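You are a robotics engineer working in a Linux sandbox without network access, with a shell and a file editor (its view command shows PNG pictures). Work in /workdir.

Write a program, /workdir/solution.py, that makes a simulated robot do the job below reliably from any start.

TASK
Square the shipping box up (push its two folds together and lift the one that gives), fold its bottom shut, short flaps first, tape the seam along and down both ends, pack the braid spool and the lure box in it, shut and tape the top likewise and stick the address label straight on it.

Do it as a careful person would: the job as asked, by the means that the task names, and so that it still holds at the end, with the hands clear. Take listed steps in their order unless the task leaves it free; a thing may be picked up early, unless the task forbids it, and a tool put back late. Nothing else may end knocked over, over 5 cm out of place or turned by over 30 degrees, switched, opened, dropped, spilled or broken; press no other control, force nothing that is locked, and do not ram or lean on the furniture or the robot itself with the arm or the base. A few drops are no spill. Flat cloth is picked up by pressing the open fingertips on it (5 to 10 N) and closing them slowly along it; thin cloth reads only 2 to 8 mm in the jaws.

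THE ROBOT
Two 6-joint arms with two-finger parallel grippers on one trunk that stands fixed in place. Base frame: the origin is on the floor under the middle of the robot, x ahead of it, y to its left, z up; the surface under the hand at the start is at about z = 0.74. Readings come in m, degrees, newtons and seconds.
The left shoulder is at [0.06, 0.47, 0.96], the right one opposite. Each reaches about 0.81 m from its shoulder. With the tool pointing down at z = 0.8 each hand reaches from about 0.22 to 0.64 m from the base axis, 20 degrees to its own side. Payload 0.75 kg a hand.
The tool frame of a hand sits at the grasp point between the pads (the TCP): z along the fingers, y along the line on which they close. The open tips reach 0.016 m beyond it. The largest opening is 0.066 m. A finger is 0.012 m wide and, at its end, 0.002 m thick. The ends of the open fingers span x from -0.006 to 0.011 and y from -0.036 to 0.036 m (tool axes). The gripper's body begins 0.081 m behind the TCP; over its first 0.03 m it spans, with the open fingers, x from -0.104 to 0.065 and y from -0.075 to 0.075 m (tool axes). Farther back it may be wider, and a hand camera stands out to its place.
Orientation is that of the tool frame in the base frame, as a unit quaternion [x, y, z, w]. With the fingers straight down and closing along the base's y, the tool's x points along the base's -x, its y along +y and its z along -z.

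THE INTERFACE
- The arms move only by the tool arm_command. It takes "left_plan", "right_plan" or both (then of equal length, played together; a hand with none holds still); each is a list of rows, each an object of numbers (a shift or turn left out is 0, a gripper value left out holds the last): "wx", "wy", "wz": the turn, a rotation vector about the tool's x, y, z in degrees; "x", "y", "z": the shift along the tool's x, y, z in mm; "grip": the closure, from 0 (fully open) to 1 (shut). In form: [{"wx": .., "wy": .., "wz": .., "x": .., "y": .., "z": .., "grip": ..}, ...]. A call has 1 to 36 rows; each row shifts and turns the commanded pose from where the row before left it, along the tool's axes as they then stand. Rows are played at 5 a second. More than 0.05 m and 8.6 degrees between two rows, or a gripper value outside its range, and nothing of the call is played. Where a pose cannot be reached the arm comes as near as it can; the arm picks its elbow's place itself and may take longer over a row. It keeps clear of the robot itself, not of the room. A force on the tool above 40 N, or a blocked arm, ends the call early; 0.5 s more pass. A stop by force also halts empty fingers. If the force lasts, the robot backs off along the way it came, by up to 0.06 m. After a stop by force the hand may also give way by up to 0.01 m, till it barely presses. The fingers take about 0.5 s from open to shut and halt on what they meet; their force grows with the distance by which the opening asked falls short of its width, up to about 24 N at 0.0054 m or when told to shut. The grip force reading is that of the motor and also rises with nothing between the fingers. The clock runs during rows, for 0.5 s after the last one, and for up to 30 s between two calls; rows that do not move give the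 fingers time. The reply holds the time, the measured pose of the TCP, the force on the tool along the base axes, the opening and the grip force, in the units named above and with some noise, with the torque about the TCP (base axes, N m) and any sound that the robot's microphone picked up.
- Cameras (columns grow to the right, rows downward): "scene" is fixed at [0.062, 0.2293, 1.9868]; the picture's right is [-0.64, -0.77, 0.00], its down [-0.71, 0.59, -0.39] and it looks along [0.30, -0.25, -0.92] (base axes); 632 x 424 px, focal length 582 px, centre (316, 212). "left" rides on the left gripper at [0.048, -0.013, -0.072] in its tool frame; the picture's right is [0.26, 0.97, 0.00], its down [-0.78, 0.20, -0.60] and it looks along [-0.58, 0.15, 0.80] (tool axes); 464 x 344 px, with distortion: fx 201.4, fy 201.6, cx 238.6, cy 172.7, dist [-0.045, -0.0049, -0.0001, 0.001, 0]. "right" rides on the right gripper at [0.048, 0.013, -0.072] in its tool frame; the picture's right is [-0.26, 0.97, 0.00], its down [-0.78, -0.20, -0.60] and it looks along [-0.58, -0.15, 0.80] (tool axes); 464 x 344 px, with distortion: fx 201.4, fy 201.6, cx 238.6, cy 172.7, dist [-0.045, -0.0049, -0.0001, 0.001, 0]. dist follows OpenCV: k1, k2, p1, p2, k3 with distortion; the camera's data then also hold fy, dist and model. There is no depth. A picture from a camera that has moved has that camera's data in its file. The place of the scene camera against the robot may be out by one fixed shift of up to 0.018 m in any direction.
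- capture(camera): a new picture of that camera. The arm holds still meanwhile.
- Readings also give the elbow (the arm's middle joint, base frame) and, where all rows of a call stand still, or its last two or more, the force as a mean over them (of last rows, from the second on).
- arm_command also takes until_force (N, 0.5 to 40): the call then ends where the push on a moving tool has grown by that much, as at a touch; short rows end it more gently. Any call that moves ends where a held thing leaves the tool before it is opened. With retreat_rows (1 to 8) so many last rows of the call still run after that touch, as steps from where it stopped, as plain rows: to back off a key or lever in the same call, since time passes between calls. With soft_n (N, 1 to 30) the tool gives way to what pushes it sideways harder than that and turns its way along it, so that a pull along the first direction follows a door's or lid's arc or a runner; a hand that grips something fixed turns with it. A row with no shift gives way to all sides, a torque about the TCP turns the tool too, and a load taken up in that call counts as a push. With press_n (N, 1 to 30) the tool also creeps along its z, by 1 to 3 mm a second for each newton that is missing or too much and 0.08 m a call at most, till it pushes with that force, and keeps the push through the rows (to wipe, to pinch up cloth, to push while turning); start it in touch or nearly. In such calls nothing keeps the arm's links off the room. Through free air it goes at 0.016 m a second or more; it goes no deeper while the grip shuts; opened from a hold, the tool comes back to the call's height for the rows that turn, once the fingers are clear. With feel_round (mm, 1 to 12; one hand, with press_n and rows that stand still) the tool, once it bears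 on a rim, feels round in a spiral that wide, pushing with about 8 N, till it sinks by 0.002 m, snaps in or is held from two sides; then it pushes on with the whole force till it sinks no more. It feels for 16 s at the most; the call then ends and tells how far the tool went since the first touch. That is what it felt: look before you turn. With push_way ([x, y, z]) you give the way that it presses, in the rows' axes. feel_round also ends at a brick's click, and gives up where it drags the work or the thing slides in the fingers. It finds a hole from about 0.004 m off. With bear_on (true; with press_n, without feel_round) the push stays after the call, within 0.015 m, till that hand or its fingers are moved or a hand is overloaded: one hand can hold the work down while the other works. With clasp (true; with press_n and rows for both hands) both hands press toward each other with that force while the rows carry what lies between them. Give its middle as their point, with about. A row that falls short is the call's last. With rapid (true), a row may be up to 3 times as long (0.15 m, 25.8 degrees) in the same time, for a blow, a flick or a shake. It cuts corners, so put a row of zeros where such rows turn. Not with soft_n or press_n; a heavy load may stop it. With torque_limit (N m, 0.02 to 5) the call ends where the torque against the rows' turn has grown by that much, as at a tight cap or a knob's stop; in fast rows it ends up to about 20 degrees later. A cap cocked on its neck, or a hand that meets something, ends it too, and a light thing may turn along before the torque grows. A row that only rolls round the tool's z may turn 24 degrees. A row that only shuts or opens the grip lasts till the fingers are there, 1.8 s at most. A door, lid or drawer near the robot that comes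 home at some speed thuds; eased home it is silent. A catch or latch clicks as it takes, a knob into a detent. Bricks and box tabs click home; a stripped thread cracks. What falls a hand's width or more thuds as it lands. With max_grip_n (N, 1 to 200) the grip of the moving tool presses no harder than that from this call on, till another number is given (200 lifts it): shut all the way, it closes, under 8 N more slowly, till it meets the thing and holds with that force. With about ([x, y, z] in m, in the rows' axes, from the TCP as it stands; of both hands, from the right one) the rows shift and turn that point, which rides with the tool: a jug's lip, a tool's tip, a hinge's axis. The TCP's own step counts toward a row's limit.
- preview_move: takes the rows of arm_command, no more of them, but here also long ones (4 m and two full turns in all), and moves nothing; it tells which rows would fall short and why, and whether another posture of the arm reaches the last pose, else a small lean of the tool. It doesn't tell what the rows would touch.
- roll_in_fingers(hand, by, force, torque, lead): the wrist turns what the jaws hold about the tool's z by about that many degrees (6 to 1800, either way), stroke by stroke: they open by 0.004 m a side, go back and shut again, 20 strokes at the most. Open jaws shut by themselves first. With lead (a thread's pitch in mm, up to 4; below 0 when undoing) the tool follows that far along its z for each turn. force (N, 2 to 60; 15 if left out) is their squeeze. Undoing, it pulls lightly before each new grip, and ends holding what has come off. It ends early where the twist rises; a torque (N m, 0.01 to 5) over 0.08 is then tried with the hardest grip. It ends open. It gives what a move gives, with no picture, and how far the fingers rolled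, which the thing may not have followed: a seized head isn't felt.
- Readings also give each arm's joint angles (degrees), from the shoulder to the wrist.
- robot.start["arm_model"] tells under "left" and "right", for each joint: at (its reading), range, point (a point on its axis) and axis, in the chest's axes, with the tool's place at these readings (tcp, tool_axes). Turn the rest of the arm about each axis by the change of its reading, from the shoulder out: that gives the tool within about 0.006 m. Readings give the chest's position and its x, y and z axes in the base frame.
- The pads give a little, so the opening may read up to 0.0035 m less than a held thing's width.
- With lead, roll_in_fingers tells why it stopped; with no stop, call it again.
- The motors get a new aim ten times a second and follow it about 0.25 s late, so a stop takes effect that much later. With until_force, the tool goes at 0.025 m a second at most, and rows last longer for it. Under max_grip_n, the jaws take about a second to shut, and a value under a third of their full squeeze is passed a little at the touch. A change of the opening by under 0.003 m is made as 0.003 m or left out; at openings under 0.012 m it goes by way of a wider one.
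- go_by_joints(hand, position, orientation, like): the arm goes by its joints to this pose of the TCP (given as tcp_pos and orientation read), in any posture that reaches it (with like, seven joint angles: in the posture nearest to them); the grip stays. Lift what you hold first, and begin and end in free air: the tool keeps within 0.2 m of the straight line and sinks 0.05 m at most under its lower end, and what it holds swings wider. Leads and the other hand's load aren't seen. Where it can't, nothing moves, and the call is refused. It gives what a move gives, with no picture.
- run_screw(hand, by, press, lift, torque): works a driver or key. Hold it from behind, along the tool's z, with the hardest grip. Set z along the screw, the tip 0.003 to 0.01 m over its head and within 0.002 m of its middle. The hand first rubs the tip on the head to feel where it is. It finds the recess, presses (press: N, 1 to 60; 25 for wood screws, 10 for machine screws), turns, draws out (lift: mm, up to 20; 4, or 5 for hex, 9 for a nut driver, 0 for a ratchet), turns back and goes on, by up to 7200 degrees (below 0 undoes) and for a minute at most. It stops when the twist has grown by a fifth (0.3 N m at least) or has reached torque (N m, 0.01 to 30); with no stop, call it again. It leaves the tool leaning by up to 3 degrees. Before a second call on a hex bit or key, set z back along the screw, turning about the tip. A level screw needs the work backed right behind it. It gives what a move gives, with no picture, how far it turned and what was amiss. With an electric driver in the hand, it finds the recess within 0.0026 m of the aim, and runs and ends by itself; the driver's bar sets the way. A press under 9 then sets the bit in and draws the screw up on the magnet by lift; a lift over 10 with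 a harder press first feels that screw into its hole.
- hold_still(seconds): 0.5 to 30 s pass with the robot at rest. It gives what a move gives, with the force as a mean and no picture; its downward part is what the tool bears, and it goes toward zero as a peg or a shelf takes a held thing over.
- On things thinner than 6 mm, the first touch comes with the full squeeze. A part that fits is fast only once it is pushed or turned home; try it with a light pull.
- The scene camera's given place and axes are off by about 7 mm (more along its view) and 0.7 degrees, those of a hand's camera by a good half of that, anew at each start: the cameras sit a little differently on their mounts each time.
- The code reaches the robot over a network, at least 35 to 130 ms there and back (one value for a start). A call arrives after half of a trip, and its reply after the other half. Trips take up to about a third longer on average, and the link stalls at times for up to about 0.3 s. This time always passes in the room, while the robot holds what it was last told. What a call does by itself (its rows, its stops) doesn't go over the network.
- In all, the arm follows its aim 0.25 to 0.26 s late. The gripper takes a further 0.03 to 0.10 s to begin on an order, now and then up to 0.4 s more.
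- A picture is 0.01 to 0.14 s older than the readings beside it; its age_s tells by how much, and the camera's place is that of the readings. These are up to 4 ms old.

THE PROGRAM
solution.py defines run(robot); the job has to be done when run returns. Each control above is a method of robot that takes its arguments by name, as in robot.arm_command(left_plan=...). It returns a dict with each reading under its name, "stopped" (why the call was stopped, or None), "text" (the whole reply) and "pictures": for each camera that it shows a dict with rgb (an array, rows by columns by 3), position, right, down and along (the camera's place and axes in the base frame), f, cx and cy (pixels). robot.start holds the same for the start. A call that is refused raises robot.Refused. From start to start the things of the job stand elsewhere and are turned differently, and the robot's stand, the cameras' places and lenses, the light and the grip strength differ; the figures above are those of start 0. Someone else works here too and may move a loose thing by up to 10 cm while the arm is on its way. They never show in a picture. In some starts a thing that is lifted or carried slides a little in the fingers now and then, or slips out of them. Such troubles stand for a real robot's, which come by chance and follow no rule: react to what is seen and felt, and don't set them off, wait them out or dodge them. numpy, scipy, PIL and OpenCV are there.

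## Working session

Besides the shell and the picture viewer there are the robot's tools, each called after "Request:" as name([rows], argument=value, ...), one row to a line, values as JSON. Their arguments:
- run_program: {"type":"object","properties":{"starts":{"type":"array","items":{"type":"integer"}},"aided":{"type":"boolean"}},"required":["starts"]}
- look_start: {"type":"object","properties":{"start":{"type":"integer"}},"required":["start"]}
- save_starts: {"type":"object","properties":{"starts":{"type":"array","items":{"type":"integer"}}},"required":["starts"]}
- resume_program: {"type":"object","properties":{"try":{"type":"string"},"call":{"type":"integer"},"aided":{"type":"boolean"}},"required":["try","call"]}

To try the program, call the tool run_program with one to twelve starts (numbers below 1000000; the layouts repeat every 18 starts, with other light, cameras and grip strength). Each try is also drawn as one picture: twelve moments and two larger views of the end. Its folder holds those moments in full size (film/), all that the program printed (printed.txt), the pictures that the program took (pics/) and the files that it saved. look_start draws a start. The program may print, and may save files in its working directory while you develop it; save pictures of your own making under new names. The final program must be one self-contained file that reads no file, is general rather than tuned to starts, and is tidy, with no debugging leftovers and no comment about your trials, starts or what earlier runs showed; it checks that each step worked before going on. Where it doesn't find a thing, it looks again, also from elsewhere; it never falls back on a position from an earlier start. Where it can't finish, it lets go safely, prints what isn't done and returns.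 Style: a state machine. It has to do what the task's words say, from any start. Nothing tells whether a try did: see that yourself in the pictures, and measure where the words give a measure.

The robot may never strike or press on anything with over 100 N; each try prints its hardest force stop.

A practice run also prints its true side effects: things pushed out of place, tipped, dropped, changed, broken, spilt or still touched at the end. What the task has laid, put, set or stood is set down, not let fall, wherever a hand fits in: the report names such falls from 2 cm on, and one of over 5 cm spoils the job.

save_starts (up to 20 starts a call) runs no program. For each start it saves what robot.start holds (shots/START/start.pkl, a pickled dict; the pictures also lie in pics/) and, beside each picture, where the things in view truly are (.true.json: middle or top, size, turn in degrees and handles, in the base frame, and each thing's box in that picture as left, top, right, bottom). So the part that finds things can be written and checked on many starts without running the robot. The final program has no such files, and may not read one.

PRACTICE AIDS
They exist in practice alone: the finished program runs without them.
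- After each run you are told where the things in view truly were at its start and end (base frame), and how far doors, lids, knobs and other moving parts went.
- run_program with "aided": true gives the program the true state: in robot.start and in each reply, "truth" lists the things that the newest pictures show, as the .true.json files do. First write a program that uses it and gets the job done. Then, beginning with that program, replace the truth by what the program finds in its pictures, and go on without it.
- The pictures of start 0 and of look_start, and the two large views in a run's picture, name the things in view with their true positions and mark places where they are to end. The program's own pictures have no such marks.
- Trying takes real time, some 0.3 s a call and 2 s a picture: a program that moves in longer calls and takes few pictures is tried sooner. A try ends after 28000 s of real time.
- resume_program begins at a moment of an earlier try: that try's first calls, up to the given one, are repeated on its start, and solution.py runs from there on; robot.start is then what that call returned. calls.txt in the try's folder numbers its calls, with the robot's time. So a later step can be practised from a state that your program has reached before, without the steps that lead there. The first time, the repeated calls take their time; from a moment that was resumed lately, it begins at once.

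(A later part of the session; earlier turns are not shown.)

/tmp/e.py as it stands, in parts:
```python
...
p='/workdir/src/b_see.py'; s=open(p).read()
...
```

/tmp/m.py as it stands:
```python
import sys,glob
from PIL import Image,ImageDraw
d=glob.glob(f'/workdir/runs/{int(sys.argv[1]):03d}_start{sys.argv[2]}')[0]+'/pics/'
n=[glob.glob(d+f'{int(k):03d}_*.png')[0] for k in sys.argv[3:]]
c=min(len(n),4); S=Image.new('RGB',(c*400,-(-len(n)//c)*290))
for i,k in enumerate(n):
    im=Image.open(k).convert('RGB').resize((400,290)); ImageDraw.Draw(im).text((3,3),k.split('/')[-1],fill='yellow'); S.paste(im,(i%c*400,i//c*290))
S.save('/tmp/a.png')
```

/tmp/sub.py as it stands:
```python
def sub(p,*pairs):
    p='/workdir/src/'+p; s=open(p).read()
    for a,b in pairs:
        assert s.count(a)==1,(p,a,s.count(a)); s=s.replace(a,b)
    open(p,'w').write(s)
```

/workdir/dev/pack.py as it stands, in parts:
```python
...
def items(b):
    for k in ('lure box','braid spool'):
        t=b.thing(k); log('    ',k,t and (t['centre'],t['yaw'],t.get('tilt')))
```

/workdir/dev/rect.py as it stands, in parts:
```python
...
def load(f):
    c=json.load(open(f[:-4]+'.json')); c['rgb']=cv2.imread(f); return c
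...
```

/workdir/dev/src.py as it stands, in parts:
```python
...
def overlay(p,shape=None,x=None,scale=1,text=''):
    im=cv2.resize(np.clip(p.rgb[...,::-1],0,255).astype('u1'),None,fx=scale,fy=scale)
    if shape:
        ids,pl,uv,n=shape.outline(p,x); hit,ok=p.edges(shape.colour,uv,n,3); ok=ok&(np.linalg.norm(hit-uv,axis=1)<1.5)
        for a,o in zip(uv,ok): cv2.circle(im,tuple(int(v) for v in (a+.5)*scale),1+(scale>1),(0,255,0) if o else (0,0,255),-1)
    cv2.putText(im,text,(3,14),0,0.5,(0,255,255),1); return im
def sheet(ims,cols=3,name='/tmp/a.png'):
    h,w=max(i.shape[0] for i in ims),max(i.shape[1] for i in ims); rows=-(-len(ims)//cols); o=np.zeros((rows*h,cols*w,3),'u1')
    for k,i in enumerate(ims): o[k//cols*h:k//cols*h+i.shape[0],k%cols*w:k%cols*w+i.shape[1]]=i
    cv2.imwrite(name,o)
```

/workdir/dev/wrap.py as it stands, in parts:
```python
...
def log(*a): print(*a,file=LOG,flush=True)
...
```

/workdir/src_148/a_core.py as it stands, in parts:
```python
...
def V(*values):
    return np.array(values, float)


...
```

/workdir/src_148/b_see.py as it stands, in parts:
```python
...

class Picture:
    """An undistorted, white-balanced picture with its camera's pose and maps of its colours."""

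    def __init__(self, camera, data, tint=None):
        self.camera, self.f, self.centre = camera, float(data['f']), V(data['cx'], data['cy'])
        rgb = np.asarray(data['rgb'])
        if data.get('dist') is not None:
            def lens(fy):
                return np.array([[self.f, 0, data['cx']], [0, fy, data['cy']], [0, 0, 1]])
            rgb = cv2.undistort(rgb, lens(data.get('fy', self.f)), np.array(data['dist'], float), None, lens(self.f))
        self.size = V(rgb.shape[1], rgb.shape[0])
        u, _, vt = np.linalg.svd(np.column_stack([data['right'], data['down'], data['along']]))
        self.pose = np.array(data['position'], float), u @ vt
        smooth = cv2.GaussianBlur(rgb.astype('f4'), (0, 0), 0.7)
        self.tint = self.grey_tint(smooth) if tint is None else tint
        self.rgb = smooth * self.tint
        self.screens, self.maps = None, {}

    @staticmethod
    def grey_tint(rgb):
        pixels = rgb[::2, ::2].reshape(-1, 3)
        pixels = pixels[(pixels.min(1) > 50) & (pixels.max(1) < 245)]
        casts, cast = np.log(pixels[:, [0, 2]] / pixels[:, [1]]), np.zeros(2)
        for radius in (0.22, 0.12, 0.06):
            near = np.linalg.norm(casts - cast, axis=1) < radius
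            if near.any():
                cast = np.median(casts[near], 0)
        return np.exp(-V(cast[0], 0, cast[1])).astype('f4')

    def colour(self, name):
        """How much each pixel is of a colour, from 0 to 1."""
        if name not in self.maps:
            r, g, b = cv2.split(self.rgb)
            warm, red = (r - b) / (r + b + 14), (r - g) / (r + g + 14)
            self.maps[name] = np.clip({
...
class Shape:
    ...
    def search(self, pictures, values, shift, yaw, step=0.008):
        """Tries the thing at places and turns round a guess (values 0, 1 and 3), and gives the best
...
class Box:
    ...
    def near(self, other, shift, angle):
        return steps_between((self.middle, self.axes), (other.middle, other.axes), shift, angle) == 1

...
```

```bash
cd /workdir && sed -n 208,260p src/b_see.py; sed -n 437,516p src/b_see.py
```

```text
    def evidence(self, pictures, values):
        """How well the colour ends at the outline, summed along it; edges that fall together count once."""
        total = 0
        for picture in pictures:
            _, _, pixels, normals = self.outline(picture, values)
            inner, outer = (picture.sample(picture.colour(self.colour), pixels + k * normals) for k in (-4, 4))
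            crowd = (np.linalg.norm(pixels[:, None] - pixels, axis=2) < 4).sum(1)
            total += ((inner - outer - 0.35) / crowd).sum()
        return total

    def search(self, pictures, values, shift, yaw, step=0.008):
        """Tries the thing at places and turns round a guess (values 0, 1 and 3), and gives the best
        one with the contrast across its outline."""
        values = np.array(values, float)
        grid = np.arange(-shift, shift + 1e-6, step)
        moves = np.array([(dx, dy, 0) for dx in grid for dy in grid])
        best = -1, values
        for turned in np.arange(-yaw, yaw + 1e-6, 5):
            x = values.copy()
            x[3] += turned
            score, count = np.zeros(len(moves)), np.zeros(len(moves))
            for picture in pictures:
                ids, places, _, normals = self.outline(picture, x, whole=True)
                some = slice(None, None, len(ids) // 60 + 1)
                points = self.points(self.build(x), ids[some], places[some]) + moves[:, None]
                pixels = picture.project(points)
                across = normals[some] * (0.75 * step * picture.f / np.maximum(picture.depth(points), 0.05))[..., None]
                seen = picture.inside(pixels) & (picture.sample(picture.hidden(), pixels) < 0.5)
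                colour = picture.colour(self.colour)
                drop = picture.sample(colour, pixels - across) - picture.sample(colour, pixels + across)
                score += (drop * seen).sum(1)
                count += seen.sum(1)
            score /= np.maximum(count, 0.7 * count.max() + 10)
            if score.max() > best[0]:
                x[:2] += moves[score.argmax(), :2]
                best = score.max(), x
        return best[1], best[0]


class Thing:
    """A rigid thing, given as parts of one colour each: (colour, blocks, which of them are discs)."""

    def __init__(self, *parts):
        self.parts = parts

    @staticmethod
    def pose(base, x):
        return base[0] + base[1] @ x[:3], base[1] @ turn(Z * x[3]) @ turn((x[4], x[5], 0))

    def shapes(self, base):
        return [Shape(colour, lambda x, slabs=slabs: blocks(slabs, *self.pose(base, x)), discs, 0.006)
                for colour, slabs, discs in self.parts]
class Eyes:
    """Takes pictures and gives them their true poses."""

    ARM_SPREAD = V(1, 0.5, 0.5, 3, 3, 3, 0.004, 0.004, 0.003, 0.005, 0.005, 0.005, 0.3, 0.3, 0.3)
    SCENE_SPREAD = V(0.012, 0.012, 0.015, 0.7, 0.7, 0.7)
    FINGERTIPS = np.array([(0.0065, -0.033, 0.016), (0.0065, 0.033, 0.016)])

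    def __init__(self, body):
        self.body, self.tints, self.landmarks = body, {}, None
        self.errors = {'scene': np.zeros(6), 'left': np.zeros(15), 'right': np.zeros(15)}

    def take(self, *cameras):
        pictures = []
        for camera in cameras:
            picture = Picture(camera, self.body.call('capture', camera=camera)['pictures'][camera],
                              self.tints.get(camera))
            self.tints[camera], picture.given = picture.tint, picture.pose
            if camera in HANDS:
                p, R = self.body.read_pose(camera)
                picture.q = self.body.read_joints(camera)
                picture.given = R.T @ (picture.pose[0] - p), R.T @ picture.pose[1]
            picture.screens = self.body.outline(camera)
            self.place(picture, self.errors[camera])
            pictures.append(picture)
        return pictures

    @staticmethod
    def place(picture, error):
        """Sets a picture's pose by its camera's errors; for a hand's camera those of its arm come first."""
        p, R = picture.given[0] + error[-6:-3], turn(error[-3:]) @ picture.given[1]
        if picture.camera in HANDS:
            tcp, tool = fk(picture.camera, picture.q + error[:6])[:2]
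            picture.tool = tcp + error[6:9], tool
            p, R = picture.tool[0] + tool @ p, tool @ R
        picture.pose = p, R

    def fingertips(self, pictures):
        """The pixels of the two open fingertips, which stay dark in all pictures of a hand's camera."""
        first = pictures[0]
        light = np.percentile([picture.rgb.max(2) for picture in pictures], 80, axis=0)
        pixels = []
        for side, (u, v) in zip((1, -1), first.project(first.tool[0] + self.FINGERTIPS @ first.tool[1].T).astype(int)):
            window = cv2.resize(light[v - 30:v + 30, u - 30:u + 30], None, fx=4, fy=4)
            rows, columns = np.nonzero(window < 0.5 * (np.percentile(window, 5) + np.percentile(window, 80)))
            tip = np.argmax(side * columns - 1.2 * rows)
            pixels.append((u - 30.4 + columns[tip] / 4, v - 30.4 + rows[tip] / 4))
        return np.array(pixels)

    def calibrate(self, pictures, box):
        """Fits the errors of both arms and all cameras, and the flat box, to pictures of that box."""
        parts = {'scene': slice(15, 21), 'left': slice(21, 36), 'right': slice(36, 51)}
        own = {hand: [picture for picture in pictures if picture.camera == hand] for hand in HANDS}
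        tips = {hand: self.fingertips(own[hand]) for hand in HANDS}

        def adjust(x):
            for picture in pictures:
                self.place(picture, x[parts[picture.camera]])

        def tip_residuals(_):
            views = [own[hand][0] for hand in HANDS]
            return np.tile([view.project(view.tool[0] + self.FINGERTIPS @ view.tool[1].T) - tips[view.camera]
                            for view in views], 6).ravel()

        spread = np.r_[0.02, 0.02, 0, 3, np.zeros(11), self.SCENE_SPREAD, self.ARM_SPREAD, self.ARM_SPREAD]
        x, share, _ = box.shape().fit(pictures, np.r_[box.values(), np.zeros(36)], spread, (32, 24, 16, 8, 4, 3, 3),
                                      adjust, tip_residuals)
        self.errors = {camera: x[part] for camera, part in parts.items()}
        for hand, arm in self.body.arms.items():
            arm.zero, arm.base = self.errors[hand][:6], self.errors[hand][6:9]
        self.landmarks = box.shape().landmarks(pictures[-1], x)
        return box.changed(x), share

    def recalibrate(self, pictures, box, spread):
        """Fits the scene camera's errors anew, to the standing box as well as to what it showed of the flat one."""
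        scene, (points, pixels, normals) = pictures[0], self.landmarks
        x, _, _ = box.shape().fit(pictures, np.r_[box.values(), self.errors['scene']], np.r_[spread, self.SCENE_SPREAD],
                                  (20, 12, 6, 3, 3), lambda x: self.place(scene, x[15:]),
                                  lambda _: ((scene.project(points) - pixels) * normals).sum(1))
        self.errors['scene'] = x[15:]
        return box.changed(x)
```

```bash
cd /workdir && python3 /tmp/m.py 148 256 4 6 10 15 20 26 31 33 36 43 46 52; cat runs/148_start256/pics/006_left.json; sed -n 1,8p runs/148_start256/calls.txt | cut -c1-200; ls dev/*.py | tr '\n' ' '
```

```text
{"position": [0.2054, 0.1479, 0.9804], "right": [0.7164, 0.6401, -0.2778], "down": [0.3786, -0.0221, 0.9253], "along": [0.5861, -0.768, -0.2582], "f": 201.4, "cx": 238.6, "cy": 172.7, "fy": 201.6, "dist": [-0.045, -0.0049, -0.0001, 0.001, 0], "model": "radial", "age_s": 0.094}1 1.5 s go_by_joints
2 3.5 s go_by_joints
3 4.9 s arm_command
4 4.9 s capture
5 8.9 s arm_command
6 9.0 s capture
7 16.8 s arm_command
8 18.1 s arm_command
dev/b.py dev/cal1.py dev/cal2.py dev/chk.py dev/crop.py dev/ct.py dev/droop.py dev/e1.py dev/e2.py dev/e3.py dev/e4.py dev/e5.py dev/ed.py dev/ev.py dev/ev2.py dev/f1.py dev/f2.py dev/f3.py dev/f4.py dev/f5.py dev/far.py dev/fe.py dev/fitlag.py dev/fw.py dev/g1.py dev/g2.py dev/g3.py dev/g4.py dev/g5.py dev/gun2.py dev/hg.py dev/inhand.py dev/lab.py dev/label.py dev/lat.py dev/layouts.py dev/lf.py dev/lib.py dev/lib0.py dev/lib1.py dev/lure.py dev/mk.py dev/mont.py dev/once.py dev/pack.py dev/pick.py dev/pk.py dev/plan.py dev/psi.py dev/push.py dev/recal.py dev/rect.py dev/rel.py dev/rv.py dev/rv2.py dev/seam.py dev/see.py dev/shares.py dev/side.py dev/sized.py dev/src.py dev/t.py dev/t2.py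 dev/t3.py dev/t4.py dev/t5.py dev/t6.py dev/t7.py dev/tab.py dev/tp.py dev/turn.py dev/util.py dev/v.py dev/wh.py dev/wrap.py dev/x.py dev/x1.py dev/x2.py dev/x3.py dev/x_again.py dev/x_drop.py dev/x_f.py dev/x_probe.py dev/x_seam.py dev/x_side.py dev/x_t.py dev/x_yaw.py dev/z.py 
```

View /tmp/a.png

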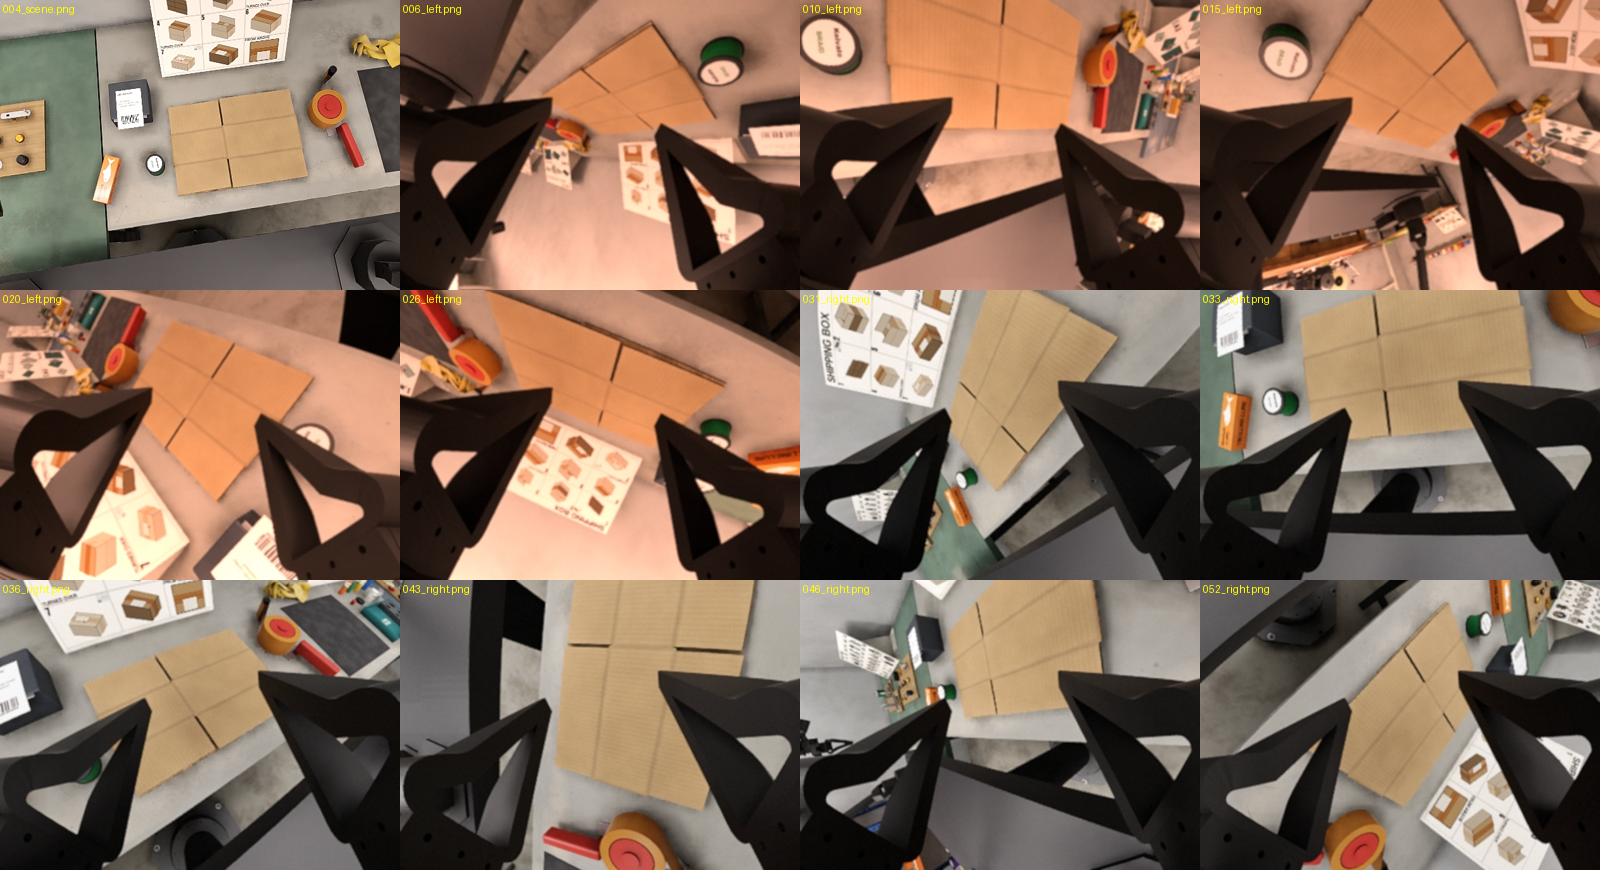

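Request:
save_starts(starts=[256,1001,1002,1003,1004,1005,1006,1007,1008,1009,1010,1011,1012,1013,1014,1015,1016,1017,1018,1019])

```text
shots/256: start.pkl, pics/000_scene.true.json, pics/000_right.true.json, pics/000_left.true.json
shots/1001: start.pkl, pics/000_scene.true.json, pics/000_right.true.json, pics/000_left.true.json
shots/1002: start.pkl, pics/000_scene.true.json, pics/000_right.true.json, pics/000_left.true.json
shots/1003: start.pkl, pics/000_scene.true.json, pics/000_right.true.json, pics/000_left.true.json
shots/1004: start.pkl, pics/000_scene.true.json, pics/000_right.true.json, pics/000_left.true.json
shots/1005: start.pkl, pics/000_scene.true.json, pics/000_right.true.json, pics/000_left.true.json
shots/1006: start.pkl, pics/000_scene.true.json, pics/000_right.true.json, pics/000_left.true.json
shots/1007: start.pkl, pics/000_scene.true.json, pics/000_right.true.json, pics/000_left.true.json
shots/1008: start.pkl, pics/000_scene.true.json, pics/000_right.true.json, pics/000_left.true.json
shots/1009: start.pkl, pics/000_scene.true.json, pics/000_right.true.json, pics/000_left.true.json
shots/1010: start.pkl, pics/000_scene.true.json, pics/000_right.true.json, pics/000_left.true.json
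shots/1011: start.pkl, pics/000_scene.true.json, pics/000_right.true.json, pics/000_left.true.json
shots/1012: start.pkl, pics/000_scene.true.json, pics/000_right.true.json, pics/000_left.true.json
shots/1013: start.pkl, pics/000_scene.true.json, pics/000_right.true.json, pics/000_left.true.json
shots/1014: start.pkl, pics/000_scene.true.json, pics/000_right.true.json, pics/000_left.true.json
shots/1015: start.pkl, pics/000_scene.true.json, pics/000_right.true.json, pics/000_left.true.json
shots/1016: start.pkl, pics/000_scene.true.json, pics/000_right.true.json, pics/000_left.true.json
shots/1017: start.pkl, pics/000_scene.true.json, pics/000_right.true.json, pics/000_left.true.json
shots/1018: start.pkl, pics/000_scene.true.json, pics/000_right.true.json, pics/000_left.true.json
shots/1019: start.pkl, pics/000_scene.true.json, pics/000_right.true.json, pics/000_left.true.json
```

```bash
cd /workdir && ls shots | wc -l; ls runs | sed 's/.*start//' | sort -n | uniq | wc -l; cat dev/src.py
```

```text
38
155
import glob,pickle,time,sys,json
exec(''.join(open(f).read() for f in sorted(glob.glob('/workdir/src/[a-z]_*.py'))))
np.set_printoptions(suppress=True,linewidth=200)
class Fake:
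    """replays one reading and picture"""
    def __init__(s,rd): s.start=rd
    def capture(s,camera): return dict(s.rd,text='',pictures={camera:s.pic})
def replay(data,body=None,eyes=None):
    f=Fake(data[0][2]); body=body or Body(f); body.robot=f; eyes=eyes or Eyes(body); pics=[]
    for cam,p,rd,*_ in data: f.rd,f.pic=rd,p; pics+=eyes.take(cam)
    return body,eyes,pics
def show(pic,shape,x,name,scale=1,reach=3):
    im=cv2.resize(np.clip(pic.rgb[...,::-1],0,255).astype('u1'),None,fx=scale,fy=scale)
    ids,pl,uv,n=shape.outline(pic,x); hit,ok=pic.edges(shape.colour,uv,n,reach); ok=ok&(np.linalg.norm(hit-uv,axis=1)<1.5)
    for a,o in zip(uv,ok): cv2.circle(im,tuple(int(v) for v in (a+.5)*scale),1+(scale>1),(0,255,0) if o else (0,0,255),-1)
    cv2.imwrite(name,im)
def load(t,s,n):
    d=glob.glob(f'/workdir/runs/{int(t):03d}_start{s}')[0]; cam,rgb,f,c,pose,tool,screens,truth=pickle.load(open(f'{d}/p{int(n):04d}.pkl','rb'))
    p=object.__new__(Picture); p.camera,p.rgb,p.f,p.centre,p.pose,p.tool,p.screens,p.truth,p.maps=cam,rgb.astype('f4'),f,c,pose,tool,screens,truth,{}
    p.size=V(rgb.shape[1],rgb.shape[0]); return p
def numbers(t,s): return sorted(int(f[-8:-4]) for f in glob.glob(f'/workdir/runs/{int(t):03d}_start{s}/p[0-9]*.pkl'))
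_w=open('/workdir/dev/wrap.py').read(); exec(_w[_w.index('class D:'):_w.index('_call=Body.call')])
def truth_box(p):
    D.truth=p.truth; b=true_box()
    if b: b.flaps=np.nan_to_num(b.flaps)
    return b
def overlay(p,shape=None,x=None,scale=1,text=''):
    im=cv2.resize(np.clip(p.rgb[...,::-1],0,255).astype('u1'),None,fx=scale,fy=scale)
    if shape:
        ids,pl,uv,n=shape.outline(p,x); hit,ok=p.edges(shape.colour,uv,n,3); ok=ok&(np.linalg.norm(hit-uv,axis=1)<1.5)
        for a,o in zip(uv,ok): cv2.circle(im,tuple(int(v) for v in (a+.5)*scale),1+(scale>1),(0,255,0) if o else (0,0,255),-1)
    cv2.putText(im,text,(3,14),0,0.5,(0,255,255),1); return im
def sheet(ims,cols=3,name='/tmp/a.png'):
    h,w=max(i.shape[0] for i in ims),max(i.shape[1] for i in ims); rows=-(-len(ims)//cols); o=np.zeros((rows*h,cols*w,3),'u1')
    for k,i in enumerate(ims): o[k//cols*h:k//cols*h+i.shape[0],k%cols*w:k%cols*w+i.shape[1]]=i
    cv2.imwrite(name,o)
```

```bash
cd /workdir && cat > dev/cast.py <<'EOF'
exec(open('/workdir/dev/src.py').read())
import re,os
from PIL import Image
def folders():
    F={}
    for d in sorted(glob.glob('/workdir/runs/*_start*'))+glob.glob('/workdir/shots/*'):
        s=int(re.search(r'(\d+)$',d)[1])
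        if os.path.exists(d+'/pics/000_left.png') and ('shots' in d or s not in F): F[s]=d
    return F
def mode(rgb):
    px=rgb[::2,::2].reshape(-1,3); px=px[(px.min(1)>50)&(px.max(1)<245)]; c=np.log(px[:,[0,2]]/px[:,[1]])
    H,e,_=np.histogram2d(*c.T,bins=[np.arange(-.805,.81,.01)]*2); H=cv2.GaussianBlur(H,(0,0),3); i,j=np.unravel_index(H.argmax(),H.shape)
    m=V(e[i],e[j])+.005; near=np.linalg.norm(c-m,axis=1)<.06; m=np.median(c[near],0)
    return m,near.mean(),np.percentile(px[near][:,1],75),len(px)/rgb[::2,::2,0].size
if __name__=='__main__':
    R=[]
    for s,d in sorted(folders().items()):
        for k,cam in enumerate(('scene','left','right')):
            raw=np.array(Image.open(f'{d}/pics/000_{cam}.png').convert('RGB')).astype('f4'); rgb=cv2.GaussianBlur(raw,(0,0),.7)
            m,sh,br,use=mode(rgb); old=-np.log(Picture.grey_tint(rgb))[[0,2]]
            g=raw.mean(2); noise=np.median(abs(g-cv2.GaussianBlur(g,(0,0),1.5)))
            a=cv2.GaussianBlur(g,(0,0),.6); b=cv2.GaussianBlur(g,(0,0),2); G=lambda i:np.hypot(*np.gradient(i)); top=G(b)>np.percentile(G(b),99.5)
            R.append((s,k,*m,*old,sh,br,use,noise,np.median((G(a)/(G(b)+1e-6))[top]),(raw.max(2)>252).mean()))
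    R=np.array(R); np.save('/tmp/cast.npy',R); np.set_printoptions(precision=2)
    print(len(R)//3,'starts'); n=np.linalg.norm(R[:,2:4],axis=1); print(np.percentile(n,[50,75,90,95,99,100]))
    print(R[np.argsort(-n)[:14]]); print('differ'); print(R[np.linalg.norm(R[:,2:4]-R[:,4:6],axis=1)>0.03])
    for k in range(3):
        for c,name in ((7,'bright'),(9,'noise'),(10,'sharp'),(11,'clipped')): print(k,name,np.percentile(R[R[:,1]==k,c],[0,2,10,50,90,98,100]))
EOF
python3 dev/cast.py
```

```text
148 starts
[0.04 0.06 0.08 0.1  0.28 0.42]
[[  86.      2.      0.23   -0.35    0.06   -0.07    0.41  145.78    0.66    0.94    1.84    0.03]
 [ 226.      2.      0.16   -0.33   -0.     -0.05    0.45  165.05    0.67    1.23    1.73    0.02]
 [  60.      2.      0.16   -0.31    0.     -0.04    0.44  183.64    0.6     0.76    1.62    0.12]
 [ 217.      2.      0.15   -0.31   -0.     -0.05    0.42  175.73    0.67    0.98    1.67    0.04]
 [ 256.      1.      0.15   -0.29    0.21   -0.16    0.42  141.19    0.45    0.7     1.69    0.15]
 [ 251.      1.     -0.16   -0.16    0.02   -0.06    0.36  147.7     0.67    0.93    1.98    0.04]
 [ 216.      1.     -0.08   -0.18    0.07   -0.1     0.41  195.79    0.43    1.07    2.15    0.22]
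 [1002.      2.      0.04   -0.19    0.04   -0.19    0.52  193.35    0.69    0.88    1.78    0.  ]
 [ 255.      0.     -0.14    0.09   -0.14    0.09    0.36  163.03    0.8     1.01    2.49    0.04]
 [   8.      2.     -0.13    0.05   -0.13    0.05    0.57  185.32    0.7     1.63    1.83    0.01]
 [1005.      0.     -0.08    0.11   -0.08    0.11    0.49  148.13    0.74    0.8     2.09    0.14]
 [ 223.      0.     -0.11    0.08   -0.1     0.07    0.56  143.11    0.84    1.7     2.36    0.01]
 [   5.      0.     -0.11    0.07   -0.11    0.06    0.55  149.89    0.87    1.75    2.15    0.01]
 [  13.      2.     -0.12    0.04   -0.12    0.04    0.55  164.35    0.7     1.13    1.79    0.  ]]
differ
[[  60.      2.      0.16   -0.31    0.     -0.04    0.44  183.64    0.6     0.76    1.62    0.12]
 [  64.      0.      0.02    0.09    0.03    0.03    0.35   77.03    0.83    0.86    2.27    0.08]
 [  71.      0.     -0.05    0.01   -0.07    0.05    0.42  165.61    0.91    1.5     2.19    0.  ]
 [  86.      2.      0.23   -0.35    0.06   -0.07    0.41  145.78    0.66    0.94    1.84    0.03]
 [  96.      0.     -0.02   -0.02   -0.03    0.01    0.44  145.51    0.8     1.9     2.19    0.  ]
 [ 216.      1.     -0.08   -0.18    0.07   -0.1     0.41  195.79    0.43    1.07    2.15    0.22]
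 [ 217.      2.      0.15   -0.31   -0.     -0.05    0.42  175.73    0.67    0.98    1.67    0.04]
 [ 226.      2.      0.16   -0.33   -0.     -0.05    0.45  165.05    0.67    1.23    1.73    0.02]
 [ 228.      0.     -0.03    0.     -0.03    0.03    0.47  165.71    0.89    0.77    2.19    0.01]
 [ 251.      1.     -0.16   -0.16    0.02   -0.06    0.36  147.7     0.67    0.93    1.98    0.04]
 [ 256.      1.      0.15   -0.29    0.21   -0.16    0.42  141.19    0.45    0.7     1.69    0.15]
 [1015.      0.     -0.04   -0.     -0.06    0.03    0.44  165.69    0.9     0.86    2.09    0.01]]
0 bright [ 77.03 136.51 148.1  162.7  175.21 180.19 196.45]
0 noise [0.69 0.79 0.86 1.19 1.84 2.06 2.16]
0 sharp [2.01 2.06 2.11 2.3  2.5  2.58 2.64]
0 clipped [0.   0.   0.   0.01 0.05 0.08 0.14]
1 bright [133.02 140.77 156.13 174.74 196.7  204.61 210.46]
1 noise [0.58 0.65 0.7  0.99 1.65 1.82 1.89]
1 sharp [1.63 1.65 1.69 1.88 2.03 2.12 2.15]
1 clipped [0.   0.   0.   0.01 0.04 0.07 0.22]
2 bright [143.66 154.67 167.21 186.93 206.48 218.93 225.65]
2 noise [0.7  0.74 0.88 1.21 1.71 1.91 1.99]
2 sharp [1.55 1.62 1.67 1.85 2.06 2.14 2.23]
2 clipped [0.   0.   0.   0.   0.08 0.11 0.2 ]
```

```bash
cd /workdir && cat > /tmp/c2.py <<'EOF'
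exec(open('/workdir/dev/cast.py').read().split("if __name__")[0])
d='/workdir/runs/148_start256/pics/'; ims=[]; tint=None; np.set_printoptions(precision=2)
for n in (6,10,12,15,18,20,23,26):
    data=json.load(open(d+f'{n:03d}_left.json')); data['rgb']=np.array(Image.open(d+f'{n:03d}_left.png').convert('RGB'))
    own=Picture('left',data); p=Picture('left',data,tint); tint=p.tint
    print(n,-np.log(own.tint)[[0,2]],mode(own.rgb/own.tint))
    if n in(6,10,20): ims+=[overlay(p),cv2.cvtColor((p.colour('card')*255).astype('u1'),cv2.COLOR_GRAY2BGR)]
sheet(ims[::2]+ims[1::2],3)
EOF
python3 /tmp/c2.py
```

```text
6 [ 0.25 -0.  ] (array([ 0.31, -0.2 ], dtype=float32), np.float64(0.6516320171629973), np.float32(158.15262), 0.4906024458700882)
10 [ 0.25 -0.13] (array([ 0.31, -0.17], dtype=float32), np.float64(0.5280714887246187), np.float32(156.92255), 0.5356355252606255)
12 [-0. -0.] (array([ 0.32, -0.21], dtype=float32), np.float64(0.5152226824373372), np.float32(148.9849), 0.5868835204490778)
15 [0.12 0.15] (array([ 0.31, -0.2 ], dtype=float32), np.float64(0.5948820785561707), np.float32(160.86148), 0.5748546511627907)
18 [ 0.21 -0.16] (array([ 0.31, -0.2 ], dtype=float32), np.float64(0.8556276137947755), np.float32(169.4783), 0.41346732157177224)
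20 [ 0.24 -0.17] (array([ 0.32, -0.21], dtype=float32), np.float64(0.6316827246246919), np.float32(166.79156), 0.5592171210906175)
23 [ 0.3  -0.16] (array([ 0.31, -0.18], dtype=float32), np.float64(0.709614746718476), np.float32(151.98059), 0.5288442261427426)
26 [ 0.31 -0.2 ] (array([ 0.32, -0.21], dtype=float32), np.float64(0.5346153846153846), np.float32(154.15224), 0.44957898957497994)
```

View /tmp/a.png

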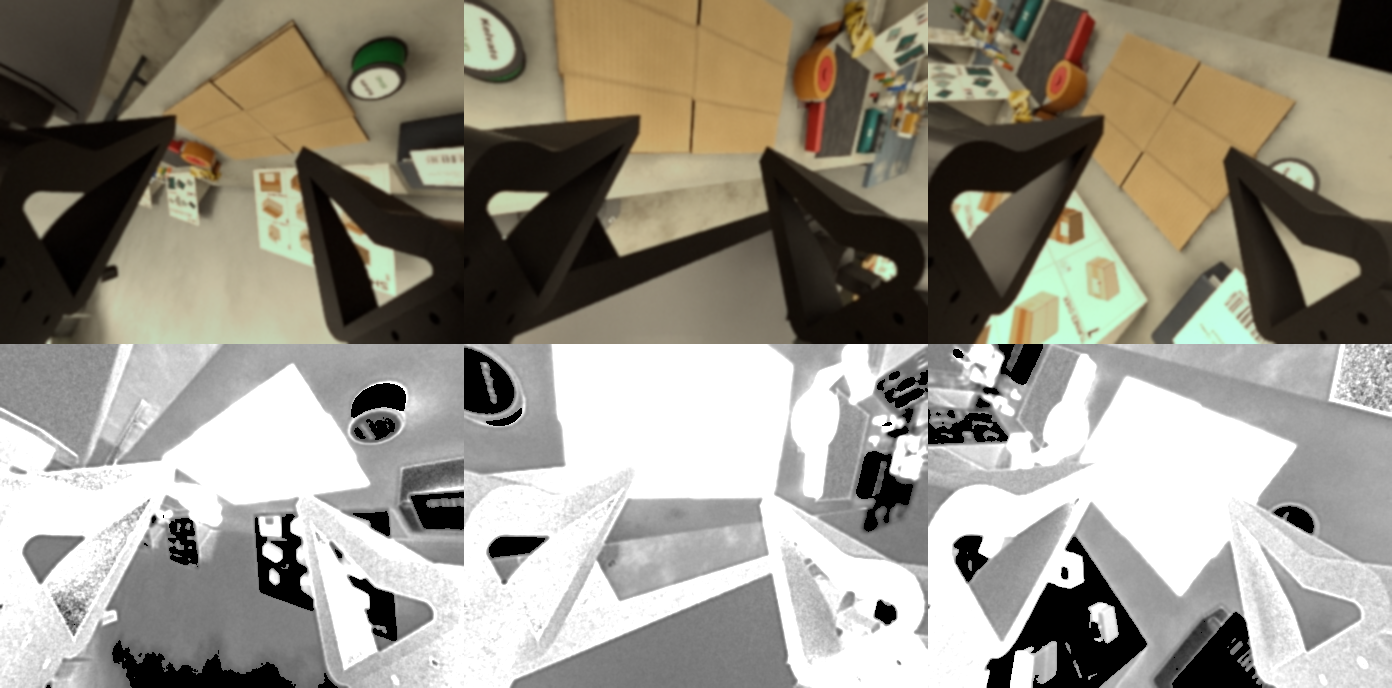

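```bash
cd /workdir && cat > /tmp/c3.py <<'EOF'
exec(open('/workdir/dev/cast.py').read().split("if __name__")[0])
P=[]
seen=set()
for d in sorted(glob.glob('/workdir/runs/1[0-4]*_start*')):
    s=int(re.search(r'(\d+)$',d)[1])
    if s in seen or not os.path.exists(d+'/pics/004_scene.png'): continue
    seen.add(s)
    for cam in('scene','left','right'):
        f=sorted(glob.glob(f'{d}/pics/0[0-9][0-9]_{cam}.png'))[1]; P.append((s,cam,np.array(Image.open(f).convert('RGB'))))
pickle.dump(P,open('/tmp/first.pkl','wb')); print(len(seen))
for cam in('scene','left','right'):
    R=[]
    for s,c,raw in P:
        if c!=cam or s==256: continue
        rgb=cv2.GaussianBlur(raw.astype('f4'),(0,0),.7); g=-np.log(Picture.grey_tint(rgb))[[0,2]]
        px=rgb[::2,::2].reshape(-1,3); px=px[(px.min(1)>50)&(px.max(1)<245)]; k=np.log(px[:,[0,2]]/px[:,[1]])-g
        near=np.linalg.norm(k-V(.17,-.3),axis=1)<.1; R.append((*np.median(k[near],0),near.mean(),(np.linalg.norm(k,axis=1)<.06).mean()))
    print(cam,np.percentile(R,[0,50,100],axis=0).round(2).tolist())
EOF
python3 /tmp/c3.py
```

```text
73
scene [[0.15, -0.33, 0.03, 0.37], [0.17, -0.29, 0.13, 0.54], [0.2, -0.26, 0.17, 0.73]]
left [[0.14, -0.32, 0.05, 0.54], [0.17, -0.3, 0.17, 0.7], [0.2, -0.24, 0.28, 0.81]]
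right [[0.15, -0.34, 0.2, 0.4], [0.18, -0.28, 0.27, 0.51], [0.2, -0.26, 0.36, 0.62]]
```

Request:
save_starts(starts=[1020,1021,1022,1023,1024,1025,1026,1027,1028,1029,1030,1031,1032,1033,1034,1035,1036,1037,1038,1039])

```text
shots/1020: start.pkl, pics/000_scene.true.json, pics/000_right.true.json, pics/000_left.true.json
shots/1021: start.pkl, pics/000_scene.true.json, pics/000_right.true.json, pics/000_left.true.json
shots/1022: start.pkl, pics/000_scene.true.json, pics/000_right.true.json, pics/000_left.true.json
shots/1023: start.pkl, pics/000_scene.true.json, pics/000_right.true.json, pics/000_left.true.json
shots/1024: start.pkl, pics/000_scene.true.json, pics/000_right.true.json, pics/000_left.true.json
shots/1025: start.pkl, pics/000_scene.true.json, pics/000_right.true.json, pics/000_left.true.json
shots/1026: start.pkl, pics/000_scene.true.json, pics/000_right.true.json, pics/000_left.true.json
shots/1027: start.pkl, pics/000_scene.true.json, pics/000_right.true.json, pics/000_left.true.json
shots/1028: start.pkl, pics/000_scene.true.json, pics/000_right.true.json, pics/000_left.true.json
shots/1029: start.pkl, pics/000_scene.true.json, pics/000_right.true.json, pics/000_left.true.json
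shots/1030: start.pkl, pics/000_scene.true.json, pics/000_right.true.json, pics/000_left.true.json
shots/1031: start.pkl, pics/000_scene.true.json, pics/000_right.true.json, pics/000_left.true.json
shots/1032: start.pkl, pics/000_scene.true.json, pics/000_right.true.json, pics/000_left.true.json
shots/1033: start.pkl, pics/000_scene.true.json, pics/000_right.true.json, pics/000_left.true.json
shots/1034: start.pkl, pics/000_scene.true.json, pics/000_right.true.json, pics/000_left.true.json
shots/1035: start.pkl, pics/000_scene.true.json, pics/000_right.true.json, pics/000_left.true.json
shots/1036: start.pkl, pics/000_scene.true.json, pics/000_right.true.json, pics/000_left.true.json
shots/1037: start.pkl, pics/000_scene.true.json, pics/000_right.true.json, pics/000_left.true.json
shots/1038: start.pkl, pics/000_scene.true.json, pics/000_right.true.json, pics/000_left.true.json
shots/1039: start.pkl, pics/000_scene.true.json, pics/000_right.true.json, pics/000_left.true.json
```

Request:
save_starts(starts=[1040,1041,1042,1043,1044,1045,1046,1047,1048,1049,1050,1051,1052,1053,1054,1055,1056,1057,1058,1059])

```text
shots/1040: start.pkl, pics/000_scene.true.json, pics/000_right.true.json, pics/000_left.true.json
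shots/1041: start.pkl, pics/000_scene.true.json, pics/000_right.true.json, pics/000_left.true.json
shots/1042: start.pkl, pics/000_scene.true.json, pics/000_right.true.json, pics/000_left.true.json
shots/1043: start.pkl, pics/000_scene.true.json, pics/000_right.true.json, pics/000_left.true.json
shots/1044: start.pkl, pics/000_scene.true.json, pics/000_right.true.json, pics/000_left.true.json
shots/1045: start.pkl, pics/000_scene.true.json, pics/000_right.true.json, pics/000_left.true.json
shots/1046: start.pkl, pics/000_scene.true.json, pics/000_right.true.json, pics/000_left.true.json
shots/1047: start.pkl, pics/000_scene.true.json, pics/000_right.true.json, pics/000_left.true.json
shots/1048: start.pkl, pics/000_scene.true.json, pics/000_right.true.json, pics/000_left.true.json
shots/1049: start.pkl, pics/000_scene.true.json, pics/000_right.true.json, pics/000_left.true.json
shots/1050: start.pkl, pics/000_scene.true.json, pics/000_right.true.json, pics/000_left.true.json
shots/1051: start.pkl, pics/000_scene.true.json, pics/000_right.true.json, pics/000_left.true.json
shots/1052: start.pkl, pics/000_scene.true.json, pics/000_right.true.json, pics/000_left.true.json
shots/1053: start.pkl, pics/000_scene.true.json, pics/000_right.true.json, pics/000_left.true.json
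shots/1054: start.pkl, pics/000_scene.true.json, pics/000_right.true.json, pics/000_left.true.json
shots/1055: start.pkl, pics/000_scene.true.json, pics/000_right.true.json, pics/000_left.true.json
shots/1056: start.pkl, pics/000_scene.true.json, pics/000_right.true.json, pics/000_left.true.json
shots/1057: start.pkl, pics/000_scene.true.json, pics/000_right.true.json, pics/000_left.true.json
shots/1058: start.pkl, pics/000_scene.true.json, pics/000_right.true.json, pics/000_left.true.json
shots/1059: start.pkl, pics/000_scene.true.json, pics/000_right.true.json, pics/000_left.true.json
```

Request:
save_starts(starts=[1060,1061,1062,1063,1064,1065,1066,1067,1068,1069,1070,1071,1072,1073,1074,1075,1076,1077,1078,1079])

```text
shots/1060: start.pkl, pics/000_scene.true.json, pics/000_right.true.json, pics/000_left.true.json
shots/1061: start.pkl, pics/000_scene.true.json, pics/000_right.true.json, pics/000_left.true.json
shots/1062: start.pkl, pics/000_scene.true.json, pics/000_right.true.json, pics/000_left.true.json
shots/1063: start.pkl, pics/000_scene.true.json, pics/000_right.true.json, pics/000_left.true.json
shots/1064: start.pkl, pics/000_scene.true.json, pics/000_right.true.json, pics/000_left.true.json
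shots/1065: start.pkl, pics/000_scene.true.json, pics/000_right.true.json, pics/000_left.true.json
shots/1066: start.pkl, pics/000_scene.true.json, pics/000_right.true.json, pics/000_left.true.json
shots/1067: start.pkl, pics/000_scene.true.json, pics/000_right.true.json, pics/000_left.true.json
shots/1068: start.pkl, pics/000_scene.true.json, pics/000_right.true.json, pics/000_left.true.json
shots/1069: start.pkl, pics/000_scene.true.json, pics/000_right.true.json, pics/000_left.true.json
shots/1070: start.pkl, pics/000_scene.true.json, pics/000_right.true.json, pics/000_left.true.json
shots/1071: start.pkl, pics/000_scene.true.json, pics/000_right.true.json, pics/000_left.true.json
shots/1072: start.pkl, pics/000_scene.true.json, pics/000_right.true.json, pics/000_left.true.json
shots/1073: start.pkl, pics/000_scene.true.json, pics/000_right.true.json, pics/000_left.true.json
shots/1074: start.pkl, pics/000_scene.true.json, pics/000_right.true.json, pics/000_left.true.json
shots/1075: start.pkl, pics/000_scene.true.json, pics/000_right.true.json, pics/000_left.true.json
shots/1076: start.pkl, pics/000_scene.true.json, pics/000_right.true.json, pics/000_left.true.json
shots/1077: start.pkl, pics/000_scene.true.json, pics/000_right.true.json, pics/000_left.true.json
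shots/1078: start.pkl, pics/000_scene.true.json, pics/000_right.true.json, pics/000_left.true.json
shots/1079: start.pkl, pics/000_scene.true.json, pics/000_right.true.json, pics/000_left.true.json
```

Request:
save_starts(starts=[1080,1081,1082,1083,1084,1085,1086,1087,1088,1089,1090,1091,1092,1093,1094,1095,1096,1097,1098,1099])

```text
shots/1080: start.pkl, pics/000_scene.true.json, pics/000_right.true.json, pics/000_left.true.json
shots/1081: start.pkl, pics/000_scene.true.json, pics/000_right.true.json, pics/000_left.true.json
shots/1082: start.pkl, pics/000_scene.true.json, pics/000_right.true.json, pics/000_left.true.json
shots/1083: start.pkl, pics/000_scene.true.json, pics/000_right.true.json, pics/000_left.true.json
shots/1084: start.pkl, pics/000_scene.true.json, pics/000_right.true.json, pics/000_left.true.json
shots/1085: start.pkl, pics/000_scene.true.json, pics/000_right.true.json, pics/000_left.true.json
shots/1086: start.pkl, pics/000_scene.true.json, pics/000_right.true.json, pics/000_left.true.json
shots/1087: start.pkl, pics/000_scene.true.json, pics/000_right.true.json, pics/000_left.true.json
shots/1088: start.pkl, pics/000_scene.true.json, pics/000_right.true.json, pics/000_left.true.json
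shots/1089: start.pkl, pics/000_scene.true.json, pics/000_right.true.json, pics/000_left.true.json
shots/1090: start.pkl, pics/000_scene.true.json, pics/000_right.true.json, pics/000_left.true.json
shots/1091: start.pkl, pics/000_scene.true.json, pics/000_right.true.json, pics/000_left.true.json
shots/1092: start.pkl, pics/000_scene.true.json, pics/000_right.true.json, pics/000_left.true.json
shots/1093: start.pkl, pics/000_scene.true.json, pics/000_right.true.json, pics/000_left.true.json
shots/1094: start.pkl, pics/000_scene.true.json, pics/000_right.true.json, pics/000_left.true.json
shots/1095: start.pkl, pics/000_scene.true.json, pics/000_right.true.json, pics/000_left.true.json
shots/1096: start.pkl, pics/000_scene.true.json, pics/000_right.true.json, pics/000_left.true.json
shots/1097: start.pkl, pics/000_scene.true.json, pics/000_right.true.json, pics/000_left.true.json
shots/1098: start.pkl, pics/000_scene.true.json, pics/000_right.true.json, pics/000_left.true.json
shots/1099: start.pkl, pics/000_scene.true.json, pics/000_right.true.json, pics/000_left.true.json
```

```bash
cd /workdir && cat > /tmp/e3.py <<'EOF'
exec(open('/tmp/sub.py').read())
sub('b_see.py',
("""        self.rgb = smooth * self.tint
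        self.screens""","""        balanced, clipped = smooth * self.tint, np.clip((smooth - 240) / 12, 0, 1)
        self.rgb = balanced + clipped * (balanced.max(2, keepdims=True) - balanced)
        self.screens"""),
("""    def grey_tint(rgb):
        pixels = rgb[::2, ::2].reshape(-1, 3)
        pixels = pixels[(pixels.min(1) > 50) & (pixels.max(1) < 245)]
        casts, cast = np.log(pixels[:, [0, 2]] / pixels[:, [1]]), np.zeros(2)
        for radius in (0.22, 0.12, 0.06):
            near = np.linalg.norm(casts - cast, axis=1) < radius
            if near.any():
                cast = np.median(casts[near], 0)
""","""    def grey_tint(rgb):
        \"\"\"The gains that undo the colour cast under which a picture of the box shows the most grey and card.\"\"\"
        pixels = rgb[::4, ::4].reshape(-1, 3)
        pixels = pixels[(pixels.min(1) > 50) & (pixels[:, 1] < 245)]
        hues = np.log(pixels[:, [0, 2]] / pixels[:, [1]])

        def like(hue, within):
            return np.linalg.norm(hues - hue, axis=1) < within
        cast = max(itertools.product(np.linspace(-0.6, 0.6, 25), repeat=2),
                   key=lambda cast: like(cast, 0.06).sum() * math.sqrt(like(cast + CARD_HUE, 0.1).sum() + 10))
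        for within in (0.22, 0.12, 0.06):
            grey = like(cast, within) & (pixels.max(1) < 245)
            if grey.any():
                cast = np.median(hues[grey], 0)
"""),
("""class Picture:
""","""CARD_HUE = V(0.17, -0.29)  # the logarithms of the card's red and blue against its green


class Picture:
"""))
EOF
python3 /tmp/e3.py; cat > /tmp/c4.py <<'EOF'
exec(open('/workdir/dev/cast.py').read().split("if __name__")[0])
from multiprocessing import Pool
def old(rgb):
    pixels = rgb[::2, ::2].reshape(-1, 3); pixels = pixels[(pixels.min(1) > 50) & (pixels.max(1) < 245)]
    casts, cast = np.log(pixels[:, [0, 2]] / pixels[:, [1]]), np.zeros(2)
    for radius in (0.22, 0.12, 0.06):
        near = np.linalg.norm(casts - cast, axis=1) < radius
        if near.any(): cast = np.median(casts[near], 0)
    return cast
def new(raw): return -np.log(Picture.grey_tint(cv2.GaussianBlur(raw.astype('f4'),(0,0),.7)))[[0,2]]
C=[(.35,-.25),(-.35,.3),(-.2,-.3),(.25,.25),(.45,0),(0,-.45),(0,.4),(-.4,0)]
def one(a):
    s,cam,raw=a; t=time.process_time(); n=new(raw); t=time.process_time()-t; o=old(cv2.GaussianBlur(raw.astype('f4'),(0,0),.7))
    return (s,len(cam),*n,*(n-o),t,*[np.linalg.norm(new(np.clip(raw*np.exp(V(c[0],0,c[1])),0,255))-n-c) for c in C])
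R=np.array(Pool(8).map(one,pickle.load(open('/tmp/first.pkl','rb')))); np.set_printoptions(precision=3)
print(R[np.argsort(-np.linalg.norm(R[:,4:6],axis=1))[:6],:7]); R=R[R[:,0]!=256]; print(np.percentile(R[:,7:],[50,95,100],axis=0))
EOF
python3 /tmp/c4.py
```

```text
[[256.      4.      0.315  -0.201   0.036  -0.038   0.042]
 [ 95.      5.     -0.029   0.046  -0.      0.002   0.043]
 [ 71.      4.     -0.021   0.021   0.     -0.002   0.041]
 [ 85.      5.      0.004   0.001   0.     -0.001   0.087]
 [203.      5.     -0.004  -0.039  -0.      0.001   0.044]
 [203.      5.     -0.002   0.002   0.     -0.001   0.088]]
[[0.008 0.008 0.001 0.006 0.014 0.001 0.013 0.002]
 [0.035 0.036 0.016 0.028 0.054 0.021 0.044 0.02 ]
 [0.221 0.07  0.036 0.063 0.301 0.038 0.103 0.038]]
```

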